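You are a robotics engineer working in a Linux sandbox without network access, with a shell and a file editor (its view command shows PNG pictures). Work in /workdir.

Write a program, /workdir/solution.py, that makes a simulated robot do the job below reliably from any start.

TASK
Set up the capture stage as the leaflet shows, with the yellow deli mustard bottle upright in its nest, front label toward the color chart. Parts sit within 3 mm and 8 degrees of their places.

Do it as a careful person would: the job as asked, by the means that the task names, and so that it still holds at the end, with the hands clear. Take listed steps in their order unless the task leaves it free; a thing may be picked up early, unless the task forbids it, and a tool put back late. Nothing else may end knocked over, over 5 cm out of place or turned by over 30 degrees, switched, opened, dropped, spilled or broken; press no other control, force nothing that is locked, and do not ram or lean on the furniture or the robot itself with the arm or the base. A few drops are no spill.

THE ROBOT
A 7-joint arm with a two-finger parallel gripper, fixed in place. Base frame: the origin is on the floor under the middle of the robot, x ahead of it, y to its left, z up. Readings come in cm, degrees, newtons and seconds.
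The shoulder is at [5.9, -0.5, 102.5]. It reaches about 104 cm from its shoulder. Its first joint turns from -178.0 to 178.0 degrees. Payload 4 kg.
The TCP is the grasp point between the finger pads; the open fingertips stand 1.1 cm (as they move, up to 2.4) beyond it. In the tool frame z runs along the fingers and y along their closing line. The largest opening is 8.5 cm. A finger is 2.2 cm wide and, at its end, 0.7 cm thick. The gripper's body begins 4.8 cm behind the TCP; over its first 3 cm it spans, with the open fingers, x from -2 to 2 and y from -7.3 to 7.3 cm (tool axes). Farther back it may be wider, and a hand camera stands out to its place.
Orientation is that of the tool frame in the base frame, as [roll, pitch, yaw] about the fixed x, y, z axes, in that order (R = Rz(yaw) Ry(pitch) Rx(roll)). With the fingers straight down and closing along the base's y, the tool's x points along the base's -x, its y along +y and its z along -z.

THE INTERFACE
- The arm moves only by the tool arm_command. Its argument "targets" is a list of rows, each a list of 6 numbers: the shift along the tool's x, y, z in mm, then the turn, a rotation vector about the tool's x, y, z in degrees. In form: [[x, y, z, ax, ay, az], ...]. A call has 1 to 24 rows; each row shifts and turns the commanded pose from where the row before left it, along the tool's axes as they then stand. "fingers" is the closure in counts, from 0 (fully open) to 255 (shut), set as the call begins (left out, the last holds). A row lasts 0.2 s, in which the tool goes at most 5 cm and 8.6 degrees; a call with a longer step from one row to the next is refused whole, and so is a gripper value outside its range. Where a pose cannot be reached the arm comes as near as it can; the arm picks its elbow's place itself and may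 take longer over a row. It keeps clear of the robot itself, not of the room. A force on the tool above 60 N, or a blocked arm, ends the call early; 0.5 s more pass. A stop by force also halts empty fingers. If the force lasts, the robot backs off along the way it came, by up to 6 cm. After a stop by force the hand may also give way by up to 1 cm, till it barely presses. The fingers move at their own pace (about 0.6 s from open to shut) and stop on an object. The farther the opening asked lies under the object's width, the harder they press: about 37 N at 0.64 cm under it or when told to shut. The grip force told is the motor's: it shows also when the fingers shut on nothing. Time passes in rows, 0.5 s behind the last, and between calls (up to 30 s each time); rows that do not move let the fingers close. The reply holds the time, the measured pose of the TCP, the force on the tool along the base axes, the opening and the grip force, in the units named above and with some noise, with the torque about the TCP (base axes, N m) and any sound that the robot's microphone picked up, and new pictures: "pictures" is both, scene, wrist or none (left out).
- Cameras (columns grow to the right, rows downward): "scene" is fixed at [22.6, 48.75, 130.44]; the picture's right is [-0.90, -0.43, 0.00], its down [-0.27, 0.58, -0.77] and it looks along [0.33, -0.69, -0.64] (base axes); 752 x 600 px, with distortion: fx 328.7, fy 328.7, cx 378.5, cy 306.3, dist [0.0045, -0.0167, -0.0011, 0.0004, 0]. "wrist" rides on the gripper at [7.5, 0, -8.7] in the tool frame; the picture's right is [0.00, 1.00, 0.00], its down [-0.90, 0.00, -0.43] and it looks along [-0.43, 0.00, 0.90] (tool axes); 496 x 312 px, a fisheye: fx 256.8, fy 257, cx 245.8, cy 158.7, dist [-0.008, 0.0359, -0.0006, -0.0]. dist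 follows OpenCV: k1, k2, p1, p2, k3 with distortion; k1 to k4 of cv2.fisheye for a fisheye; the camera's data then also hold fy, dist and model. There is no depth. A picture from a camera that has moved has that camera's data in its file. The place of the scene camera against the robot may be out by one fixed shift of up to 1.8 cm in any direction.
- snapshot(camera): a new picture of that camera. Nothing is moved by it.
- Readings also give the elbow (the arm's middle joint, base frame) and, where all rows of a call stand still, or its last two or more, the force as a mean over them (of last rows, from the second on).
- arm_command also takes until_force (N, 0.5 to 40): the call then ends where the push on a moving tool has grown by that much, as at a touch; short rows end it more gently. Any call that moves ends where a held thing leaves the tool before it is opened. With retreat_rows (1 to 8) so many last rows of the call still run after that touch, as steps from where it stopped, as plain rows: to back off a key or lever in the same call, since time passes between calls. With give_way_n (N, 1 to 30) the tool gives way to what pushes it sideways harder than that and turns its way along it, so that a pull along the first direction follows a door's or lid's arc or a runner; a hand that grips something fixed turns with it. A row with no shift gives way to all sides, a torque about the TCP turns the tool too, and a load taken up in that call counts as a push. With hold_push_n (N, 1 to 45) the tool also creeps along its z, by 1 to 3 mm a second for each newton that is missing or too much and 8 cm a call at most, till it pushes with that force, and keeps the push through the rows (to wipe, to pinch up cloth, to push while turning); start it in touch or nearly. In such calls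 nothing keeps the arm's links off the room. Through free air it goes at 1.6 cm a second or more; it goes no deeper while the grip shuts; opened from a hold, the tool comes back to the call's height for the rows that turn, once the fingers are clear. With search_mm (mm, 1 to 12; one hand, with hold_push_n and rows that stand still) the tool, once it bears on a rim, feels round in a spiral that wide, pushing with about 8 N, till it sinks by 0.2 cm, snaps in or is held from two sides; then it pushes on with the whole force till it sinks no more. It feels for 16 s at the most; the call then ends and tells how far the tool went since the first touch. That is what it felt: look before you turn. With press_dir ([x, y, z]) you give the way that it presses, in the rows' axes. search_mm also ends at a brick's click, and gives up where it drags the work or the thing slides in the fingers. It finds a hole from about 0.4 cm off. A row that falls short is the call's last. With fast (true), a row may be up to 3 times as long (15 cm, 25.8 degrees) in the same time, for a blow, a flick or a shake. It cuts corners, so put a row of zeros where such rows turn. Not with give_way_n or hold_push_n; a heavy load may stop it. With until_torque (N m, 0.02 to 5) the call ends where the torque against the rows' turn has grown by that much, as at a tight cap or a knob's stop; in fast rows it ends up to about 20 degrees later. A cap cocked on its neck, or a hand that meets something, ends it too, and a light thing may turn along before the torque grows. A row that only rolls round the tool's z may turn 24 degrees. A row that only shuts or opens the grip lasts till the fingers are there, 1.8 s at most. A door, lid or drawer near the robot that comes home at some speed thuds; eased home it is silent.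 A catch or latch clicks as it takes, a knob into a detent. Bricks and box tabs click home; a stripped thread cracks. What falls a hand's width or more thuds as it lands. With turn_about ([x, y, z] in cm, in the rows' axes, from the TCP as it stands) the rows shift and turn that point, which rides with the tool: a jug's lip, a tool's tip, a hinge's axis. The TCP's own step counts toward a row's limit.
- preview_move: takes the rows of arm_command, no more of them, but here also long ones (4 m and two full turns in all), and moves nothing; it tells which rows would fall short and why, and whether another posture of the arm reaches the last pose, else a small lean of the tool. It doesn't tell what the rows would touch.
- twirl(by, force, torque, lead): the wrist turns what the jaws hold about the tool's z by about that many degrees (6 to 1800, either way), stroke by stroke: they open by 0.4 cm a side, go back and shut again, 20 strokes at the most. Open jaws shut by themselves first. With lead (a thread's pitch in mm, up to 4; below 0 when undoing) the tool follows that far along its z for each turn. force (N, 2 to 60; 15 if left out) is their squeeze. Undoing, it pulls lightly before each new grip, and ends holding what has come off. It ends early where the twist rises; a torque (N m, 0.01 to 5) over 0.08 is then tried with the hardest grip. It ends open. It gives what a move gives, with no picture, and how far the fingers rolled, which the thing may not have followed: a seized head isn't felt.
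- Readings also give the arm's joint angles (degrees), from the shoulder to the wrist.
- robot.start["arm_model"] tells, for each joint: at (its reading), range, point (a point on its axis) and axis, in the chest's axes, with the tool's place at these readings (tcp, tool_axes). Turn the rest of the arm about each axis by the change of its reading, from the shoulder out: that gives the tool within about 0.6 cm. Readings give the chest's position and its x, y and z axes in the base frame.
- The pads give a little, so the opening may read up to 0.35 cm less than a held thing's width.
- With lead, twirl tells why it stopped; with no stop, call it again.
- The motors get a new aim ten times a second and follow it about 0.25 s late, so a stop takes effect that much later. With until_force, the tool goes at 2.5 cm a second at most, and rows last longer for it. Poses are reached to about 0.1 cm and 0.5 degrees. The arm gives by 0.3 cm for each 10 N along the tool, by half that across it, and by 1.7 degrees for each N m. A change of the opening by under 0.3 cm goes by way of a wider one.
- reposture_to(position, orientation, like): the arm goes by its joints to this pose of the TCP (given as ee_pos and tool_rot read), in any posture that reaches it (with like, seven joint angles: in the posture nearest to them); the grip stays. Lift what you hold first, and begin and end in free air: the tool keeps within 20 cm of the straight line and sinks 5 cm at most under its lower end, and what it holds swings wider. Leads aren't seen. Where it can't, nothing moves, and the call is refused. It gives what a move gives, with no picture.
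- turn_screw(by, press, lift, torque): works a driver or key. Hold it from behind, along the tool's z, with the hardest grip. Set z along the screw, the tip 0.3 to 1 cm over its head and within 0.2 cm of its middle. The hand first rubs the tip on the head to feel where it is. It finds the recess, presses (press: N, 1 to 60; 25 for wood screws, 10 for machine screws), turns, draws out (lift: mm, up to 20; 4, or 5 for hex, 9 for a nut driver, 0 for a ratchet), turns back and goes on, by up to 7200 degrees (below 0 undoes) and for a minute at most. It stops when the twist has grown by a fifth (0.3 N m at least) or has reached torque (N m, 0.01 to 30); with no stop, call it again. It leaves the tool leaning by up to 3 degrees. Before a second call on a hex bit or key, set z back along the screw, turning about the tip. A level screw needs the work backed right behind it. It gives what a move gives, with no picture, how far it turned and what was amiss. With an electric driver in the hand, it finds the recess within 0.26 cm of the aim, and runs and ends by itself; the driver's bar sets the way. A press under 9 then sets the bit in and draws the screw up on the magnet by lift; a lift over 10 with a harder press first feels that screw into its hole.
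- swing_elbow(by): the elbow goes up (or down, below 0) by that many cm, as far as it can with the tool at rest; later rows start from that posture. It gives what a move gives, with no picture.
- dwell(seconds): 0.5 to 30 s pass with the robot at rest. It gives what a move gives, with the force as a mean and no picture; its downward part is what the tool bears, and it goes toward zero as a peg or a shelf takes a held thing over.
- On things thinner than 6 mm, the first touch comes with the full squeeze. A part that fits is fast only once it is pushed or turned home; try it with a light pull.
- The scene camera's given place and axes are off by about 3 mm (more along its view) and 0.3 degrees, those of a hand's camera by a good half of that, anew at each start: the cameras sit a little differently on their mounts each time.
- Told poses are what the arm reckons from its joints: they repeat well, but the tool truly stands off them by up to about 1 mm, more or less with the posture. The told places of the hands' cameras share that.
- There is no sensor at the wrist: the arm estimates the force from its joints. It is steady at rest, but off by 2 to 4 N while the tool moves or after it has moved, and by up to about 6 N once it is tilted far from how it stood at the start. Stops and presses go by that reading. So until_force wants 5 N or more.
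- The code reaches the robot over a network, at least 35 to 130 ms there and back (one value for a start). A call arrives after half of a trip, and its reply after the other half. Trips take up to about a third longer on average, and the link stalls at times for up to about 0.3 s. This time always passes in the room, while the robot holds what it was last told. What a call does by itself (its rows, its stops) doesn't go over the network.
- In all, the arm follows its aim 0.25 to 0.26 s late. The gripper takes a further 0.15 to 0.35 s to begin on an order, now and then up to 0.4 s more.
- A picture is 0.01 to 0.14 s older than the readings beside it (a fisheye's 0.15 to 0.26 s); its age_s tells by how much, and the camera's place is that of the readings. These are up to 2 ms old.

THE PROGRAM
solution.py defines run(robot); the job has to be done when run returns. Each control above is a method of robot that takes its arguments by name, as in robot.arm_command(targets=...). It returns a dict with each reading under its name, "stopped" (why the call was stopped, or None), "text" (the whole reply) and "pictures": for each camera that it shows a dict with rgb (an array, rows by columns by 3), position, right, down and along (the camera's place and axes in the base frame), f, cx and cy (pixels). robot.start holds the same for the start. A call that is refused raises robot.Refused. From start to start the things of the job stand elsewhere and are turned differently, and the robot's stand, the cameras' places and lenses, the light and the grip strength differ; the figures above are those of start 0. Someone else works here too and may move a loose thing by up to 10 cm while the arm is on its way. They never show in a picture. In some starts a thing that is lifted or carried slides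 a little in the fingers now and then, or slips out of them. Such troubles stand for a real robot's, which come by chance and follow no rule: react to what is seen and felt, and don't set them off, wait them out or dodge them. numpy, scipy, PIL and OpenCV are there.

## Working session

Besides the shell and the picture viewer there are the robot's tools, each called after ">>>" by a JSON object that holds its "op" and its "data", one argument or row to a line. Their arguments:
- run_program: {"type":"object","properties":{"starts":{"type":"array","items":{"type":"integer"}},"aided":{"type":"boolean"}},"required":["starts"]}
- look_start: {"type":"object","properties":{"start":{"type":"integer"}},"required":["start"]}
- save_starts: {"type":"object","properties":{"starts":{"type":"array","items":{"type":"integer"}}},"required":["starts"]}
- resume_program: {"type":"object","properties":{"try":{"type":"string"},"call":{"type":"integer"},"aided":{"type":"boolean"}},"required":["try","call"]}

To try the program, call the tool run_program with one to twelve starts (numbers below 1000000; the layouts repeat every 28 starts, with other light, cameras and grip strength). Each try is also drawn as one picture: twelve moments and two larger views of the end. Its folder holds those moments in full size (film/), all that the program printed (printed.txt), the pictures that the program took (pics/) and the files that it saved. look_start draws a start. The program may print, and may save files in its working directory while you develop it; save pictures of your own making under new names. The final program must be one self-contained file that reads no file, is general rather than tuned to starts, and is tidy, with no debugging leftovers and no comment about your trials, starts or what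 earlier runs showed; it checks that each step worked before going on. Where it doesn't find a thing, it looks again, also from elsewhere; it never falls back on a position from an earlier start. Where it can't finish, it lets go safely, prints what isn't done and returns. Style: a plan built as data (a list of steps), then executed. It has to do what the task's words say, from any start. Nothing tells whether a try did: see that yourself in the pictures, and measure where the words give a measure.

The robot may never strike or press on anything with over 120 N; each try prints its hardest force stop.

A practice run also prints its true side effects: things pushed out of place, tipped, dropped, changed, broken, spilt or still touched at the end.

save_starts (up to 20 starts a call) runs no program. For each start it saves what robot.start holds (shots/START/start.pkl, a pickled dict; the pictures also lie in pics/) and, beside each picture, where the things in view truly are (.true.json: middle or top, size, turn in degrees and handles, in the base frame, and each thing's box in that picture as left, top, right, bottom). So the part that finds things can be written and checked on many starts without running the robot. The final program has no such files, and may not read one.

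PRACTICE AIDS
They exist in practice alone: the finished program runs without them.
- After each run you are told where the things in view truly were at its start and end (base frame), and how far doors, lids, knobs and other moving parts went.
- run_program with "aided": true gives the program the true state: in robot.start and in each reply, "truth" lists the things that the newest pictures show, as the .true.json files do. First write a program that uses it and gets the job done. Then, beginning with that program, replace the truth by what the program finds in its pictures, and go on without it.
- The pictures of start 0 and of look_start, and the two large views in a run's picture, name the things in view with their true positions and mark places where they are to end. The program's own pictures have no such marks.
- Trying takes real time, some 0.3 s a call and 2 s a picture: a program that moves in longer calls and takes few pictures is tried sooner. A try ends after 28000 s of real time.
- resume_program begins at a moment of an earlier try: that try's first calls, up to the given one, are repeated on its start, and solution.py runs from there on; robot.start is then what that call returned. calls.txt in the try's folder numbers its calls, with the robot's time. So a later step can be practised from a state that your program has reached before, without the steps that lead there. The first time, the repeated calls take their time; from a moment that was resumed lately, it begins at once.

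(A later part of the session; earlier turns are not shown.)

View /workdir/tmp/a.png

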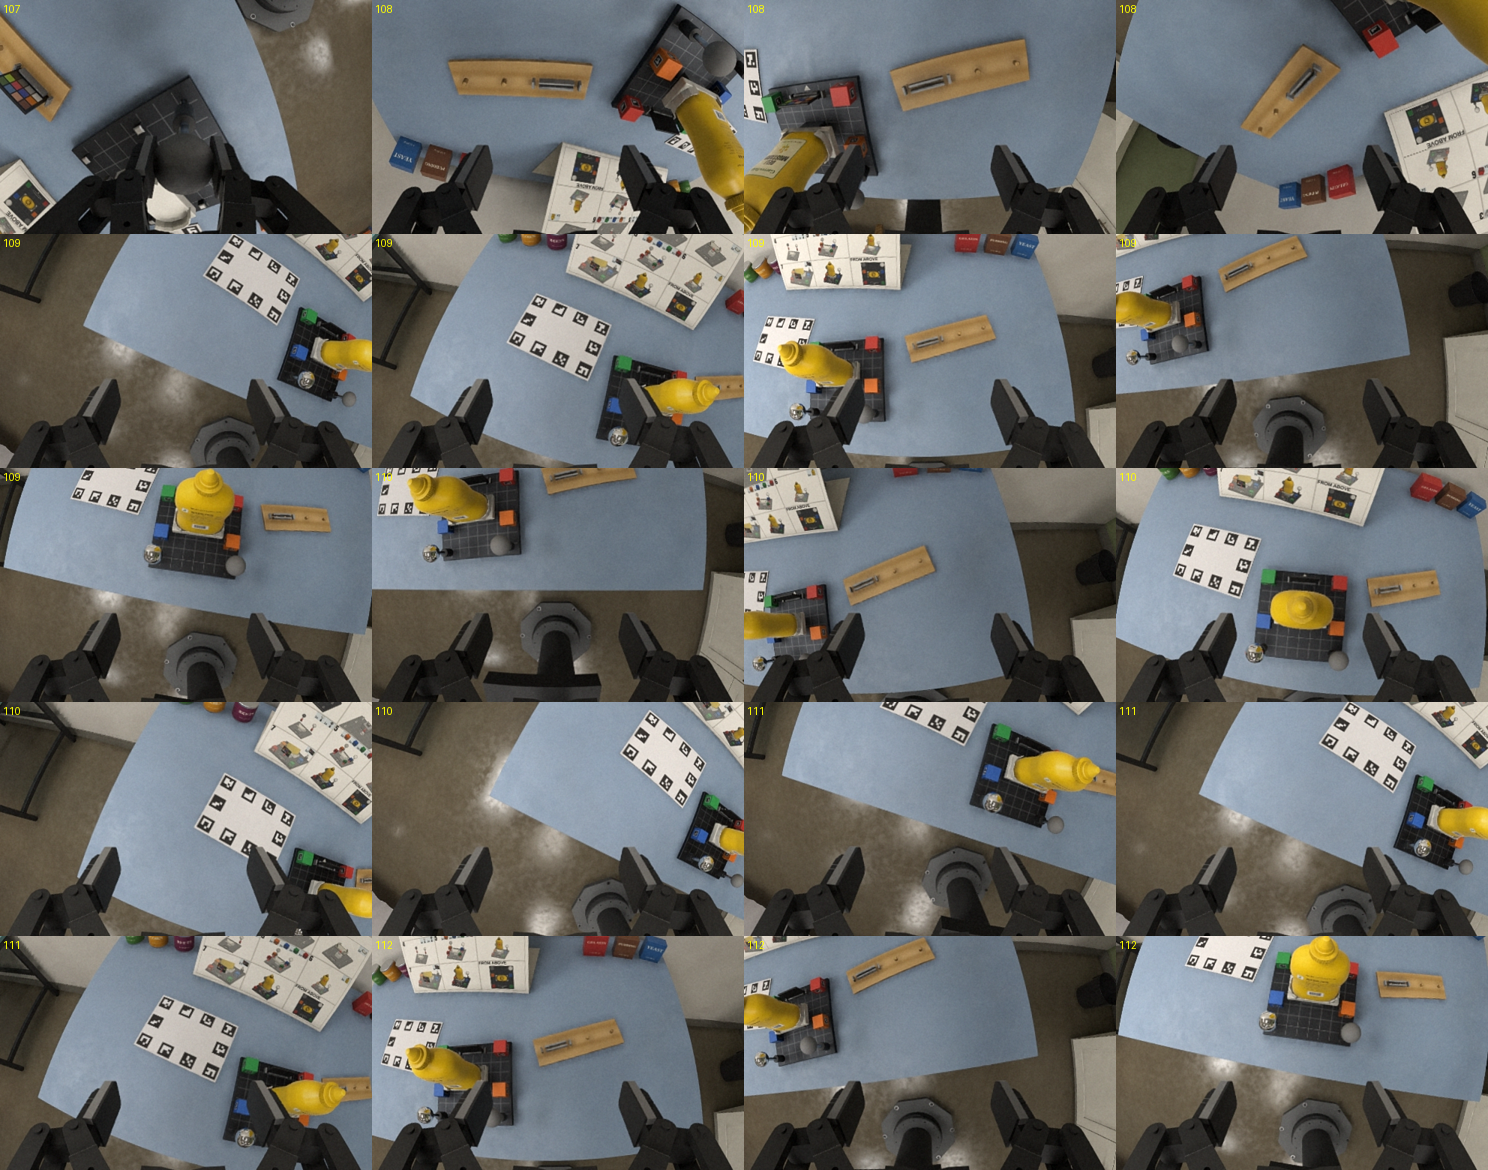

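```bash
cd /workdir && ls && ls -d */ && wc -l src/*.py
```

```text
__pycache__
build.sh
ex1.py
lib0.py
lib1.py
pics
runs
shots
solution.py
src
start0
tmp
__pycache__/
pics/
runs/
shots/
src/
start0/
tmp/
   156 src/a_geometry.py
   239 src/b_things.py
   533 src/c_vision.py
   267 src/d_planning.py
    96 src/e_arm.py
   620 src/f_job.py
  1911 total
```

```bash
cd /workdir && cat src/f_job.py
```

```text
# ---------------------------------------------------------------- the job

@dataclass
class Step:
    """A part, the place of its origin on the stage, and how far it slides down into that place."""
    part: str
    place: tuple
    depth: float


# The stage's x runs to the right and its y to the back, as seen from the arrow at its front.
PLAN = [Step("riser", (0, -0.5, PLATE), 1.2),
        Step("nest", (0, -0.5, PLATE + 3), 1.15),
        Step("matt ball", (-7.8, 8, PLATE), 1.7),
        Step("mirror ball", (7.8, 8, PLATE), 1.7),
        Step("orange cube", (-7.8, 2, PLATE), 1.1),
        Step("blue cube", (7.8, 2, PLATE), 1.1),
        Step("green cube", (7.8, -7.8, PLATE), 1.1),
        Step("red cube", (-7.8, -7.8, PLATE), 1.1),
        Step("bottle", (0, -0.5, PLATE + 4.6), 1.5),
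        Step("chart", (0, -7.8, PLATE), 1.0)]

UNCALIBRATED = np.eye(4)
HIGH = 107.0
HOME = hand_pose((46, 14, HIGH), 10, (0, 28))
# (ahead, left, lean) of the hand, from the stage's middle, for a first and for a second look over the table
ROUNDS = [[(-16, 32, 25), (-6, 20, 42), (-6, -20, 42), (-16, -32, 25), (-16, 0, 25)],
          [(-14, -18, 15), (-2, -34, 35), (-2, 0, 35), (-2, 36, 35), (-14, 46, 20), (-14, 18, 15)]]
FOUND, STILL_THERE = 0.5, 0.4                      # the likeness at which a thing is seen: anywhere, or where expected
SURE = 0.3                                         # the lead at which its prints count as read
TALLEST = 11                                       # a part is carried over this height while a thing's place is unknown
DETOUR = 10                                        # the cost of one more move
TRIES = 12                                         # moves that one step may take
# how a part may have gone between the pads: swung, slid or twisted; a ball may also roll sideways
SLIDES = [*(shift(z=0.3) @ turn(y=swing) for swing in (0, -8, 8, -16, 16, -26, 26, -40, 40)),
          *(shift(across, 0, down) for across in (-2, -1, 0, 1, 2) for down in (0.7, 1.5)),
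          *(shift(side * across, 0, 1) @ turn(y=side * swing)
            for side in (-1, 1) for across in (1, 2) for swing in (-40, -20, 20, 40)),
          *(shift(z=down) @ turn(z=twist) for down in (0, 0.5) for twist in (-16, -8, 8, 16))]
ROLLS = [shift(z=down) @ turn(sway, swing)
         for down in (0.3, 1.2) for sway in (-24, -16, -8, 8, 16, 24) for swing in range(-24, 25, 12)]
# level shifts with which a part is offered to its place, one after the other, till it goes in
NUDGES = [(0, 0), (0, 0),
          *((radius * np.cos(angle), radius * np.sin(angle))
            for radius, first in ((0.18, 0), (0.33, 0.5)) for angle in first + np.arange(6) * np.pi / 3)]


def nearest_twin(thing, pose, other):
    return min(twins(thing, pose), key=lambda twin: np.linalg.norm(turn_of(inverse(other) @ twin)))


def gap(thing, a, b):
    """How far apart two poses of the thing are, in cm and in degrees."""
    apart = np.linalg.norm(place(a, thing.middle) - place(b, thing.middle))
    if not thing.symmetry:
        return apart, angle_between(a[:3, 2], b[:3, 2])
    return apart, np.linalg.norm(turn_of(inverse(a) @ nearest_twin(thing, b, a)))


def is_read(prints, lead):
    return not prints or lead > SURE - 0.05


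def poses_at(spot, lies=(np.eye(4),)):
    return [shift(*spot) @ turn(z=angle) @ lie for lie in lies for angle in range(0, 360, 30)]


class Job:
    """What is known of the things, and the ways to look at them and to move them."""

    def __init__(self, robot):
        self.arm = Arm(robot)
        things = [make_stage(), make_leaflet(), make_board(), make_rest(), make_bottle(), make_chart(),
                  *map(make_cube, CUBE_COLOURS), make_nest(), make_riser(),
                  make_ball("matt ball", "matt"), make_ball("mirror ball", "busy")]
        self.things = {thing.name: thing for thing in things}
        self.stage = self.things["stage"]
        self.mount, self.table_colour, self.table = UNCALIBRATED, None, None
        self.held = None                           # the part in the hand
        self.grip = self.first_grip = None         # the hand's pose in that part's frame: now, and as it was taken
        self.seated, self.checked = set(), False
        self.rounds = itertools.cycle(ROUNDS)
        # a picture that makes no sense can also make the reckoning fail; that too calls for another look
        self.troubles = Trouble, robot.Refused, ValueError, IndexError, cv2.error

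    def others(self, *but):
        return [thing for thing in self.things.values() if thing.pose is not None and thing not in (*but, self.held)]

    def loose_parts(self, *but):
        return [thing for thing in self.others(*but, *self.seated) if thing.holds]

    # -------- getting about

    def way_to(self, pose, roll, level):
        """A part is carried low, slowly and round things; the empty hand goes straight and higher."""
        room, start = Room(self.others()), self.arm.pose
        points, swing = hand_points(round(self.arm.opening, 1), 1.0), self.arm.swing(pose, roll)
        if not self.held:
            track = np.array([start[:2, 3], pose[:2, 3]])
            lowest = max(min(start[2, 3], pose[2, 3]), TABLE + 14 * (np.linalg.norm(track[1] - track[0]) > 12))
            return room.flight(start, pose, swing, points, track, np.zeros(3), 2.5, lowest, 3.3, level)
        load = place(inverse(self.grip), spread_points(self.held.solids, 0.8))
        centre = place(inverse(self.grip), self.held.middle)
        hanging = (load - centre) @ start[:3, :3].T
        headroom = 2 - hanging[:, 2].min() - centre @ start[2, :3]
        risks = room.risks(np.linalg.norm(hanging[:, :2], axis=1).max(), headroom, self.table.table_top)
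        track = safest_track(place(start, centre)[:2], place(pose, centre)[:2], risks)
        lowest = TABLE + (TALLEST + headroom) * any(thing.pose is None for thing in self.things.values())
        return room.flight(start, pose, swing, np.vstack([points, load]), track, centre, 1.5, lowest, 2.0, level)

    def travel(self, pose, roll=None):
        """Goes up, across and down to the pose, clear of everything."""
        roll = min(rolls(pose, self.arm.roll))[1] if roll is None else roll
        for tries_left in (2, 1, 0):
            try:
                first, *across = self.way_to(pose, roll, tries_left < 2)
                if first[2, 3] > self.arm.pose[2, 3] + 0.7:
                    self.arm.go(first, 2.0)
                self.arm.sweep(across)
                return self.arm.go(pose, 2.0) if across[-1][2, 3] > pose[2, 3] + 0.1 else None
            except FellShort:
                if not tries_left:
                    raise

    def rise(self):
        """Lifts the empty hand high above everything and brings the arm into an easy posture."""
        x, y, z = self.arm.pose[:3, 3]
        self.travel(within_reach(hand_pose((x, y, max(z, HIGH)), spin_and_lean(self.arm.pose)[0])), self.arm.roll)
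        if self.arm.is_awkward() or abs(self.arm.roll) > 175:
            self.arm.straighten(HOME)

    # -------- looking

    def look(self):
        picture = self.arm.picture()
        covers = [(make_hand(round(self.arm.opening, 1), False), self.arm.pose)]
        if self.held:
            covers.append((self.held, self.arm.pose @ inverse(self.grip)))
        return View(picture, self.mount, covers, self.table_colour)

    def look_from(self, pose):
        """A look with the empty hand open, from a pose where it has room for that."""
        self.travel(pose)
        if self.arm.opening < 8:
            self.arm.open(8.5)
        return self.look()

    def look_at(self, points, screens, directions, unlike, distance):
        """A look at the points past what may screen them: along one of the directions, and unlike earlier views."""
        room, centre, options = Room(self.others()), points.mean(axis=0), []
        ways = itertools.product(range(0, 360, 20), (-25, -15, 0, 12, 25, 40), (0, -25, 25), (1, 1.35))
        for spin, lean, aside, farther in ways:
            hand = hand_pose((0, 0, 0), spin, (0, lean))
            ray = (hand @ LENS @ turn(x=8) @ turn(y=aside))[:3, 2]
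            wanted = shift(*centre - farther * distance * ray - (hand @ LENS)[:3, 3]) @ hand
            pose = within_reach(wanted)
            cost = strain(pose) + np.linalg.norm(pose - wanted) + abs(lean) / 60 + abs(aside) / 12 + 6 * (farther - 1)
            if cost < np.inf:
                in_line = max((ray @ direction for direction in directions), default=0)
                cost += min(rolls(pose, self.arm.roll))[0] / 2 - 6 * in_line
                cost += sum(5 * ramp(angle_between(ray, centre - view.eye), 55, 0) for view in unlike)
                options.append((cost, pose))
        least, best = np.inf, None
        for cost, pose in sorted(options, key=lambda option: option[0]):
            if cost < least:
                eye = (pose @ LENS)[:3, 3]
                cost += 16 * np.any([thing.blocks(thing.pose, eye, points) for thing in screens], axis=0).mean()
                if cost < least and room.clearance(place(pose, hand_points(8.5))) > 2.5:
                    least, best = cost, pose
        if best is None:
            raise Trouble("there is no free place to look from")
        return self.look_from(best)

    def look_at_part(self, part, pose, unlike):
        """A look at the part, if it is at this pose, and at its prints."""
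        directions = [-pose[:3, :3] @ normal for _, _, normal in part.prints]
        return self.look_at(place(pose, part.probes), self.others(part), directions, unlike, 27)

    def look_round(self):
        """Pictures of the whole table from high up; each round is taken from other places than the last."""
        self.rise()
        x, y, _ = HOME[:3, 3] + [14, 0, 0] if self.stage.pose is None else self.stage.pose[:3, 3]
        places = [((x + ahead, y + left, HIGH), lean) for ahead, left, lean in next(self.rounds)]
        return [self.look_from(within_reach(hand_pose(at, heading(at) / 2, (0, lean)))) for at, lean in places]

    def note(self, thing, pose, views):
        """Notes where the thing is and, by its prints, which way it faces."""
        if thing.prints:
            pose, thing.lead = facing(thing, pose, views, self.others(thing), min(thing.lead, SURE))
        thing.pose = pose

    def search(self, thing, survey):
        """Seeks the thing all over the survey and notes where it is, if it is there."""
        others, rest, finds = self.others(thing), self.things["parts rest"].pose, [(0.0, None)]
        if thing.name == "chart" and rest is not None:     # in a slot of the rest it shows little more than its edge
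            for slot in (rest @ shift(end, 0, 0.9) @ turn(z=angle) for end in (-6, 6) for angle in (0, 180)):
                if survey.in_reach[cell_of(slot[None, :3, 3])]:
                    pose = settle(thing, slot, survey.views, others)
                    finds.append((likeness(thing, pose, survey.views, others) + 0.3, pose))
        if self.mount is not UNCALIBRATED or all(like < FOUND for like, _ in finds):
            finds.append(survey.best(thing, others, np.arange(-130, -49, 4) if thing.name == "leaflet" else None))
        like, pose = max(finds, key=lambda find: find[0])
        if like > (0.35 if thing.deck else FOUND):
            thing.lead = 0.0
            self.note(thing, pose, survey.views)

    def take_stock(self):
        """Finds all the things, and calibrates the camera on the stage's grid."""
        self.rise()
        self.arm.straighten(HOME)
        views = [self.look()]
        self.search(self.stage, Survey(views))
        for _ in ROUNDS:
            views += self.look_round()
            self.table = Survey(views)
            for thing in self.things.values():
                if thing.pose is None or thing is self.stage:
                    self.search(thing, self.table)
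            if all(thing.pose is not None for thing in self.things.values()):
                break
        if self.stage.pose is None:
            raise Trouble("the stage is not to be seen")
        self.table_colour = np.median([view.table_colour for view in views], axis=0)
        middle = self.stage.pose[:2, 3]
        above = *(middle - 4 * unit(middle)), TABLE + 23
        views += [self.look_from(hand_pose(above, heading(middle) + spin, (0, 5))) for spin in (95, -95)]
        self.mount = calibrate(self.stage, views, self.others(self.stage))
        self.note(self.stage, self.stage.pose, views)
        for thing in self.others(self.stage):
            thing.pose = settle(thing, thing.pose, views, self.others(thing))

    def look_again(self):
        """Surveys the table anew. What is not seen is taken to be where it was."""
        survey, stage = Survey(self.look_round(), self.table), self.stage
        like, pose = survey.best(stage, self.others(stage, *self.seated))
        if like > 0.35:
            quarters = (pose @ turn(z=angle) for angle in QUARTERS)
            self.move_stage(max(quarters, key=lambda pose: pose[:3, 0] @ stage.pose[:3, 0]))
        for thing in self.things.values():
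            if thing is not stage and thing not in self.seated:
                if thing.pose is None or likeness(thing, thing.pose, survey.views, self.others(thing)) < FOUND:
                    self.search(thing, survey)

    def confirm(self, part, views):
        """Measures the part anew, where it was or nearby. False if the views do not show it."""
        others = self.others(part)
        pose = settle(part, part.pose, views, others)
        like = likeness(part, pose, views, others)
        found = like > (STILL_THERE if gap(part, pose, part.pose)[0] < 0.3 else FOUND)
        if like < FOUND + 0.15:
            x, y, _ = place(part.pose, part.middle)
            other_like, other_pose = Survey(views, self.table, ((x - 16, x + 16), (y - 16, y + 16))).best(part, others)
            if other_like > max(like + 0.1, FOUND):
                found, pose, part.lead = True, other_pose, 0.0
        if found:
            self.note(part, pose, views)
        return found

    def inspect(self, part):
        """Looks from three sides at where the part is thought to be, and at its neighbours. True if it is there."""
        views = []
        for _ in range(3):
            views.append(self.look_at_part(part, part.pose, views))
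        if not self.confirm(part, views):
            return False
        for other in self.loose_parts(part):
            if sum(view.sees(place(other.pose, other.corners), self.others(other)).all() for view in views) > 1:
                self.confirm(other, views)
        return True

    def find(self, part):
        """Looks for a part that is not where it was thought to be: first round that place, then all over the table."""
        tried = []
        for rounds_left in (3, 2, 1, 0):
            if part.pose is not None and self.inspect(part):
                return
            part.pose = None
            if rounds_left:
                survey = Survey(self.look_round(), self.table)
< truncated lines 282-324 >
...d, (part, pose)

    def move_stage(self, pose):
        """Notes the stage's pose; the parts on it go with it."""
        for part in self.seated:
            part.pose = pose @ inverse(self.stage.pose) @ part.pose
        self.stage.pose = pose

    def measure_stage(self, views):
        stage, others = self.stage, self.others(self.stage)
        pose = fit(stage, stage.pose, views, others, np.array([0.2, 0.2, 0.02, 0, 0, 1]), reaches=(6, 4, 2.5, 1.5))
        votes = np.concatenate([edge_votes(stage, pose, view, others)[1] for view in views])
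        if votes.sum() < 0.52 * len(votes):
            raise Trouble("the stage is not where it was")
        self.move_stage(pose)

    def sits(self, step, views):
        """Whether the views show the step's part in its place, and facing the right way."""
        part, goal = self.things[step.part], self.goal(step)
        others, play = self.others(part), np.array([0.5, 0.5, 0.01, 0, 0, 5 if part.symmetry else 0])
        pose = fit(part, goal, views, others, play, reaches=(5, 3, 2, 1.5))
        faced, lead = facing(part, pose, views, others, min(part.lead, SURE)) if part.prints else (pose, 0)
        apart, turned = gap(part, faced, goal)
        return (apart < 0.3 and turned < 7 and is_read(part.prints, lead)
                and likeness(part, pose, views, others) > STILL_THERE)

    def check(self, step, views):
        """Makes sure, with more looks if need be, that the step's part sits in its place; if not, finds it."""
        part, closer = self.things[step.part], []
        while not self.sits(step, closer or views):
            if len(closer) == 3:
                self.seated.discard(part)
                return self.find(part)
            closer.append(self.look_at_part(part, self.goal(step), closer))
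            self.measure_stage(closer)
        part.pose, part.lead = self.goal(step), SURE
        self.seated.add(part)

    def check_all(self, plan):
        """A last look at the stage from three sides. What lies under a part that sits right sits right too."""
        views, points = [], place(self.stage.pose, patch((-8, 8), (-8, 8), (6, 6), 3))
        for along in self.stage.pose[:3, 1], self.stage.pose[:3, 0], -self.stage.pose[:3, 0]:
            views.append(self.look_at(points, self.others(self.stage, *self.seated), [along], views, 36))
        self.measure_stage(views)
        for step in {step.place[:2]: step for step in plan}.values():
            self.check(step, views)
        self.checked = True

    # -------- handling

    def goal(self, step):
        return self.stage.pose @ shift(*step.place)

    def pick(self, part, move):
        """Takes the part. False if it turned out to be elsewhere, so that the move must be planned anew."""
        planned = part.pose
        self.arm.open(min(self.arm.opening, move.width + PICK_GAP))
        self.travel(shift(z=APPROACH) @ planned @ move.grip, move.roll)
        if abs(self.arm.opening - move.width - PICK_GAP) > 0.3:
            self.arm.open(move.width + PICK_GAP)
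        if not self.confirm(part, [self.look()]):
            self.find(part)
            return False
        apart, turned = gap(part, part.pose, planned)
        if apart > 0.6 or turned > 10:
            return False
        grasp = nearest_twin(part, part.pose, planned) @ move.grip
        self.arm.go(shift(z=APPROACH - 0.8) @ grasp)
        if not (self.arm.feel(shift(z=0.8) @ grasp, 0.5) and self.arm.feel(grasp, 0.3)):
            self.arm.go(shift(z=APPROACH) @ self.arm.pose)
            self.find(part)
            raise Trouble("the fingers met something on their way down")
        self.arm.close()
        if not -0.55 < self.arm.opening - move.width < 0.4:
            self.let_go(max(move.width, self.arm.opening) + RELEASE_GAP)
            self.find(part)
            raise Trouble("the fingers did not close on it as they should")
        self.held, self.arm.width = part, self.arm.opening
        self.grip = self.first_grip = move.grip @ inverse(grasp) @ self.arm.pose
        self.arm.go(shift(z=2.2) @ self.arm.pose, 0.7)
        self.measure_grip(self.look())
        return True

    def let_go(self, opening):
        if self.held:
            self.held.pose = self.arm.pose @ inverse(self.grip)
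        self.held = None
        self.arm.open(opening)
        self.arm.go(shift(z=2) @ self.arm.pose, 0.7)
        self.arm.go(shift(z=APPROACH - 2) @ self.arm.pose)

    def grasp_at(self, goal):
        """The hand's pose that brings the held part to the goal, if the hand has room there."""
        pose, points = goal @ self.grip, hand_points(round(self.arm.opening + RELEASE_GAP, 1))
        if strain(pose) == np.inf or Room(self.others()).clearance(place(shift(z=0.15) @ pose, points)) < 0.05:
            raise Trouble("it sits in the fingers so that it cannot be put there")
        return pose

    def insert(self, step, goal):
        """Lines the held part up over its place by sight and slides it home, feeling for the way if it is blocked."""
        on_stage, hover = inverse(self.stage.pose) @ goal, step.depth + 1.0
        self.travel(shift(z=hover + 1.5) @ self.grasp_at(goal))
        for nudge in NUDGES:
            for _ in range(3):
                view = self.look()
                self.measure_grip(view)
                self.measure_stage([view])
                home = shift(*nudge) @ self.grasp_at(self.stage.pose @ on_stage)
                left = inverse(self.arm.pose) @ shift(z=hover) @ home
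                if np.linalg.norm(left[:3, 3]) < 0.4 and np.linalg.norm(turn_of(left)) < 3:
                    break
                self.arm.go(shift(z=hover) @ home, 1.0)
            self.arm.go(shift(z=step.depth + 0.6) @ home, 0.3)
            for height in (step.depth + 0.25, -0.15):
                if not self.arm.feel(shift(z=height) @ home, 0.2):
                    break
            if self.arm.pose[2, 3] - home[2, 3] < 0.5:
                return
            self.arm.go(shift(z=hover) @ home, 0.7)
        raise Trouble("it does not go into its place")

    def set_down(self, goal):
        """Puts the held part on the table and lets go of it."""
        part = self.held
        self.travel(shift(z=2) @ self.grasp_at(goal))
        for _ in range(3):
            self.measure_grip(self.look())
            if gap(part, self.arm.pose @ inverse(self.grip), goal)[1] < 1.5:
                break
            self.arm.go(shift(z=2) @ self.grasp_at(goal), 0.7)
        self.arm.go(shift(z=0.8) @ goal @ self.grip, 0.7)
        self.arm.feel(shift(z=-0.2) @ goal @ self.grip, 0.15, 7)
        self.let_go(self.arm.width + PICK_GAP)
        part.pose = goal
        if not self.confirm(part, [self.look()]):
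            self.find(part)

    def free_spots(self, part, avoid):
        """Bare places within easy reach to stand the part on, the best first; `avoid` is a point to keep away from."""
        cells = CELLS[::4, ::4].reshape(-1, 3) + TABLE * UP
        bare = ndimage.distance_transform_edt(np.pad(self.table.bare, 1))[1:-1:4, 1:-1:4].ravel() * CELL
        edge = ndimage.distance_transform_edt(self.table.table_top)[::4, ::4].ravel() * CELL
        room = np.min([thing.distance(thing.pose, cells + UP) for thing in self.others(part)], axis=0)
        size = np.linalg.norm(part.corners[:, :2], axis=1).max()
        cost = (8 * ramp(room - size, 12, 2) + 8 * ramp(np.linalg.norm(cells - avoid, axis=1), 32, 15)
                + 6 * ramp(edge, 14, 4) + ((np.linalg.norm((cells - SHOULDER)[:, :2], axis=1) - 53) / 8) ** 2
                + np.linalg.norm(cells - part.pose[:3, 3], axis=1) / (3 if is_tipped(part.pose) else 8))
        spots = []
        for k in np.argsort(cost):
            if min(bare[k], room[k]) > size + 2 and all(np.linalg.norm(cells[k] - spot) > 8 for spot in spots):
                spots.append(cells[k])
        return spots[:8]

    def detour(self, part, room, avoid, goals=None):
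        """A move that stands the part on a free spot, from where it is easily brought to the goals.

        A tipped part that cannot be stood up at once is laid down so that the next move can, or can at least tip it."""
        best, spots, upright = None, self.free_spots(part, avoid), [np.eye(4)]
        choices = [(upright, upright), (part.lies, upright), (part.lies, part.lies)]
        for (lies, next_lies), spot in itertools.product(choices if is_tipped(part.pose) else choices[:1], spots):
            for pose, lie in itertools.product(poses_at(spot, lies), next_lies):
                if lies is upright or abs(lie[2, :3] @ pose[2, :3]) < 0.5:
                    limit, ends = cost_of(best), goals or poses_at(spot, [lie])
                    move = best_move(part, part.pose, [pose], room, APPROACH, limit)
                    onward = move and best_move(part, pose, ends, room, APPROACH, limit - move.cost)
                    if onward:
                        best = replace(move, cost=move.cost + onward.cost)
            if best:
                break
        return best

    def way_home(self, step, *without):
        """The part's first move toward its place, were some things not there, and whether that is also its last."""
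        part, centre = self.things[step.part], self.stage.pose[:3, 3]
        room, goals = Room(self.others(part, *without)), twins(part, self.goal(step))
        if is_tipped(part.pose):
            return self.detour(part, room, centre), False
        move = best_move(part, part.pose, goals, room, step.depth + 1.5)
        detour = cost_of(move) > DETOUR and self.detour(part, room, centre, goals)
        if cost_of(detour) + DETOUR < cost_of(move):
            return replace(detour, cost=detour.cost + DETOUR), False
        return move, True

    def next_move(self, step):
        """What to move next for this step, how, and whether that brings the step's part home."""
        part = self.things[step.part]
        move, final = self.way_home(step)
        if cost_of(move) > DETOUR:
            ends = np.array([part.pose[:3, 3], self.goal(step)[:3, 3]])
            apart = {thing: np.linalg.norm(ends - thing.pose[:3, 3], axis=1) for thing in self.loose_parts(part)}
            near = sorted((thing for thing in apart if apart[thing].min() < 25), key=lambda thing: apart[thing].min())
            for thing, alone in [*((thing, True) for thing in near), *((thing, False) for thing in near if not move)]:
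                if thing.name == "chart" and move:
                    continue
                if cost_of(self.way_home(step, *[thing] if alone else near)[0]) + DETOUR < cost_of(move):
                    aside = self.detour(thing, Room(self.others(thing)), ends[apart[thing].argmin()])
                    if aside:
                        return thing, aside, False
        if not move:
            self.find(part)
            raise Trouble("there is no way to grip it and bring it to its place")
        return part, move, final

    def attempt(self, step):
        """One move toward the step."""
        part = self.things[step.part]
        if part.pose is None:
            self.find(part)
        self.read_prints(part)
        moved, move, final = self.next_move(step)
        if not self.pick(moved, move):
            return
        if not final:
            return self.set_down(move.goal)
        self.insert(step, move.goal)
        self.let_go(move.width + RELEASE_GAP)
        self.check(step, [self.look()])

    def put_away(self):
        """Puts the held part on a free spot, upright if that can be."""
        part, room = self.held, Room(self.others())
        part.pose = self.arm.pose @ inverse(self.grip)
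        options = [(rank + 20 * is_tipped(pose) + room.cost(pose @ self.grip, self.arm.opening + PICK_GAP, APPROACH)
                    + min(rolls(pose @ self.grip, self.arm.roll))[0], pose)
                   for rank, spot in enumerate(self.free_spots(part, self.stage.pose[:3, 3]))
                   for pose in poses_at(spot, [np.eye(4), *part.lies])]
        cost, pose = min(options, key=lambda option: option[0], default=(np.inf, None))
        if cost == np.inf:
            raise Trouble("there is no place to put it")
        self.set_down(pose)

    def lower_and_release(self):
        """Lowers whatever is still between the fingers till it bears on something, and lets go."""
        self.arm.width = None
        self.arm.close()
        if self.arm.opening > 0.3:
            self.arm.feel(shift(z=min(TABLE + 3 - self.arm.pose[2, 3], 0)) @ self.arm.pose, 0.4, 7)
        self.let_go(self.arm.opening + RELEASE_GAP)

    def empty_hand(self):
        """After trouble, frees the hand. Gives the part that it held if that must now be sought."""
        part = self.held
        if part and self.arm.width:
            try:
                self.put_away()
            except self.troubles as trouble:
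                print(f"{part.name}: {trouble}")
        if not self.held:
            return None
        self.lower_and_release()
        x, y, _ = place(part.pose, part.middle)
        part.pose, part.lead = shift(x, y, TABLE) @ turn(z=heading(part.pose[:3, 0])), 0.0
        return part

    def persist(self, name, action, is_done):
        """Repeats the action till it is done. After trouble it frees the hand, finds what fell and looks about."""
        troubles = 0
        for _ in range(TRIES):
            if is_done():
                return
            try:
                lost = self.empty_hand()
                if self.arm.is_awkward():
                    self.rise()
                if lost:
                    self.find(lost)
                if troubles > 1 and self.mount is not UNCALIBRATED:
                    troubles = 0
                    self.look_again()
                action()
            except self.troubles as trouble:
                print(f"{name}: {trouble}")
                troubles += 1
        if not is_done():
            raise Trouble(f"{name}: giving up")

    def carry_out(self, plan):
        """Takes the steps in their order, each till its part is seen to sit, and checks the whole at the end."""
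        self.persist("first look", self.take_stock, lambda: self.mount is not UNCALIBRATED)
        for _ in range(3):
            for step in plan:
                self.persist(step.part, lambda: self.attempt(step), lambda: self.things[step.part] in self.seated)
            self.checked = False
            self.persist("last look", lambda: self.check_all(plan), lambda: self.checked)
            if len(self.seated) == len(plan):
                return


def run(robot):
    job = Job(robot)
    for action in functools.partial(job.carry_out, PLAN), job.empty_hand, job.rise:
        try:
            action()
        except job.troubles as trouble:
            print(trouble)
    left = [step.part for step in PLAN if job.things[step.part] not in job.seated]
    print(f"Not done: {', '.join(left)}." if left else "The stage is set up.")
```

```bash
cd /workdir && sed -n 270,330p src/f_job.py && cat tmp/sheet.py && cat tmp/mkstate.py && ls runs | tail -12
```

```text
                self.confirm(other, views)
        return True

    def find(self, part):
        """Looks for a part that is not where it was thought to be: first round that place, then all over the table."""
        tried = []
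        for rounds_left in (3, 2, 1, 0):
            if part.pose is not None and self.inspect(part):
                return
            part.pose = None
            if rounds_left:
                survey = Survey(self.look_round(), self.table)
                survey.rule_out(tried)
                self.search(part, survey)
                tried += [] if part.pose is None else [place(part.pose, part.middle)]
        raise Trouble("it is not to be seen")

    def read_prints(self, part):
        """Looks from more sides till it is clear which way the part faces, or leaves that till it is placed."""
        views = []
        while not is_read(part.prints, part.lead) and len(views) < 3:
            views.append(self.look_at_part(part, part.pose, views))
            if not self.confirm(part, views):
                return self.find(part)

    def measure_grip(self, view):
        """Measures how the part sits in the fingers: as before, sunk a little, or slid and swung between the pads."""
        part, hand = self.held, self.arm.pose
        before, pads, finds = hand @ inverse(self.grip), hand @ shift(z=1), []

        def attempt(pose, across, along, swing, reaches, doubt):
            play = np.array([across, 0.1, along, min(swing, part.sway), swing, max(swing, 2)])
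            pose = fit(part, pose, [view], [], play, pads, reaches)
            slid = np.linalg.norm((inverse(pads) @ pose @ inverse(before) @ pads)[:3, 3])
            swung = gap(part, pose, before)[1]
            doubt += slid / 25 + min(swung / 120, 0.05 + swung / 600)
            finds.append((edge_votes(part, pose, view, [])[1], colour_vote(part, pose, [view], []), doubt, pose))

        def likeliest():
            enough = 0.8 * max(find[1] for find in finds) + 1e-6
            return max(finds, key=lambda find: (find[0] * min(find[1] / enough, 1) - find[2]).sum())

        if self.grip is not self.first_grip:
            attempt(before, 0, 0, 0, (), 0.41)
        attempt(before, 0.3, 0.01, 1, (5, 3, 2, 1.5), 0.45)
        attempt(shift(z=-0.3) @ before, 0.3, 0.2, 4, (6, 4, 2.5, 1.5), 0.48)
        votes, colour, doubt, pose = likeliest()
        if votes.sum() < 0.8 * (len(votes) + 3) or colour < 0.6:
            as_taken = inverse(pads) @ hand @ inverse(self.first_grip)
            for slide in SLIDES + ROLLS * (not part.symmetry):
                attempt(pads @ slide @ as_taken, 1, 1, 6, (10, 7, 4, 2.5, 1.5), 0.52)
            votes, _, doubt, pose = likeliest()
        if votes.sum() <= min(doubt, 0.52) * len(votes):
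            raise Trouble("it does not sit in the fingers as it should")
        self.grip, view.covers[-1] = inverse(pose) @ hand, (part, pose)

    def move_stage(self, pose):
        """Notes the stage's pose; the parts on it go with it."""
        for part in self.seated:
            part.pose = pose @ inverse(self.stage.pose) @ part.pose
        self.stage.pose = pose
import sys,glob
from PIL import Image,ImageDraw
fs=sorted(glob.glob(f'runs/{sys.argv[1]}/pics/*_wrist.png')); a,b=int(sys.argv[2]),int(sys.argv[3]); fs=fs[a:b]
W,H=372,234; im=Image.new('RGB',(W*4,H*((len(fs)+3)//4)))
for k,f in enumerate(fs):
    p=Image.open(f).convert('RGB').resize((W,H)); ImageDraw.Draw(p).text((3,3),f.split('/')[-1][:3],fill=(255,255,0)); im.paste(p,((k%4)*W,(k//4)*H))
im.save('tmp/a.png')
# state pickles from the pictures of a clean run: mkstate.py RUN seated,.. lost pic,pic,pic
exec(open('tmp/ov.py').read().split("if __name__")[0])
import json
from PIL import Image
np.set_printoptions(suppress=True,precision=2,linewidth=200)
def pic(run,f):
    p=json.load(open(f'runs/{run}/pics/{f}_wrist.json')); p['rgb']=np.array(Image.open(f'runs/{run}/pics/{f}_wrist.png').convert('RGB')); return p
def vw(p,mount=UNCALIBRATED,tc=None,op=8.5):
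    v=View(p,mount,[],tc) if tc is not None else None
    told=shift(*p['position']); u,_,w=np.linalg.svd(np.array([p['right'],p['down'],p['along']]).T); told[:3,:3]=u@w
    hand=told@inverse(LENS); v=View(p,mount,[(make_hand(op,False),hand)],tc); v.hand=hand; return v
def state(run):
    fs=sorted(f.split('/')[-1][:3] for f in glob.glob(f'runs/{run}/pics/*_wrist.png'))[1:9]
    vs=[vw(pic(run,f)) for f in fs]; J=Job(R)
    J.search(J.stage,Survey(vs[:1])); J.table=Survey(vs[:6])
    for t in J.things.values(): J.search(t,J.table)
    J.table_colour=np.median([v.table_colour for v in vs[:6]],axis=0)
    J.mount=calibrate(J.stage,vs,J.others(J.stage)); J.note(J.stage,J.stage.pose,vs)
    for t in J.others(J.stage): t.pose=settle(t,t.pose,vs,J.others(t))
    return J,vs
def dump(J,run,n,v,call=0):
    pickle.dump(dict(pic=v.lens,pose=v.hand,opening=8.5,truth={},mount=J.mount,table=J.table_colour,held=None,grip=None,poses={k:t.pose for k,t in J.things.items()},seated=[t.name for t in J.seated],leads={k:t.lead for k,t in J.things.items()},call=call),open(f'runs/{run}/v{n}.pkl','wb'))
if __name__=='__main__':
    run=sys.argv[1]; J,vs=state(run)
    for k in range(6): dump(J,run,k+1,vs[k])
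    for s in PLAN:
        if s.part in sys.argv[2].split(','): t=J.things[s.part]; t.pose=J.goal(s); J.seated.add(t)
    lost=J.things[sys.argv[3]]; ws=[vw(pic(run,f),J.mount,J.table_colour) for f in sys.argv[4].split(',')]
    lost.pose=None; J.search(lost,Survey(ws,J.table)); print(lost.pose)
    dump(J,run,99,ws[0])
    for k,t in J.things.items(): print(k,None if t.pose is None else (place(t.pose,t.middle),round(heading(t.pose[:,0]))))
031_start118
031_start119
031_start120
031_start121
031_start122
031_start123
032_start124
032_start125
032_start126
032_start127
032_start128
032_start129
```

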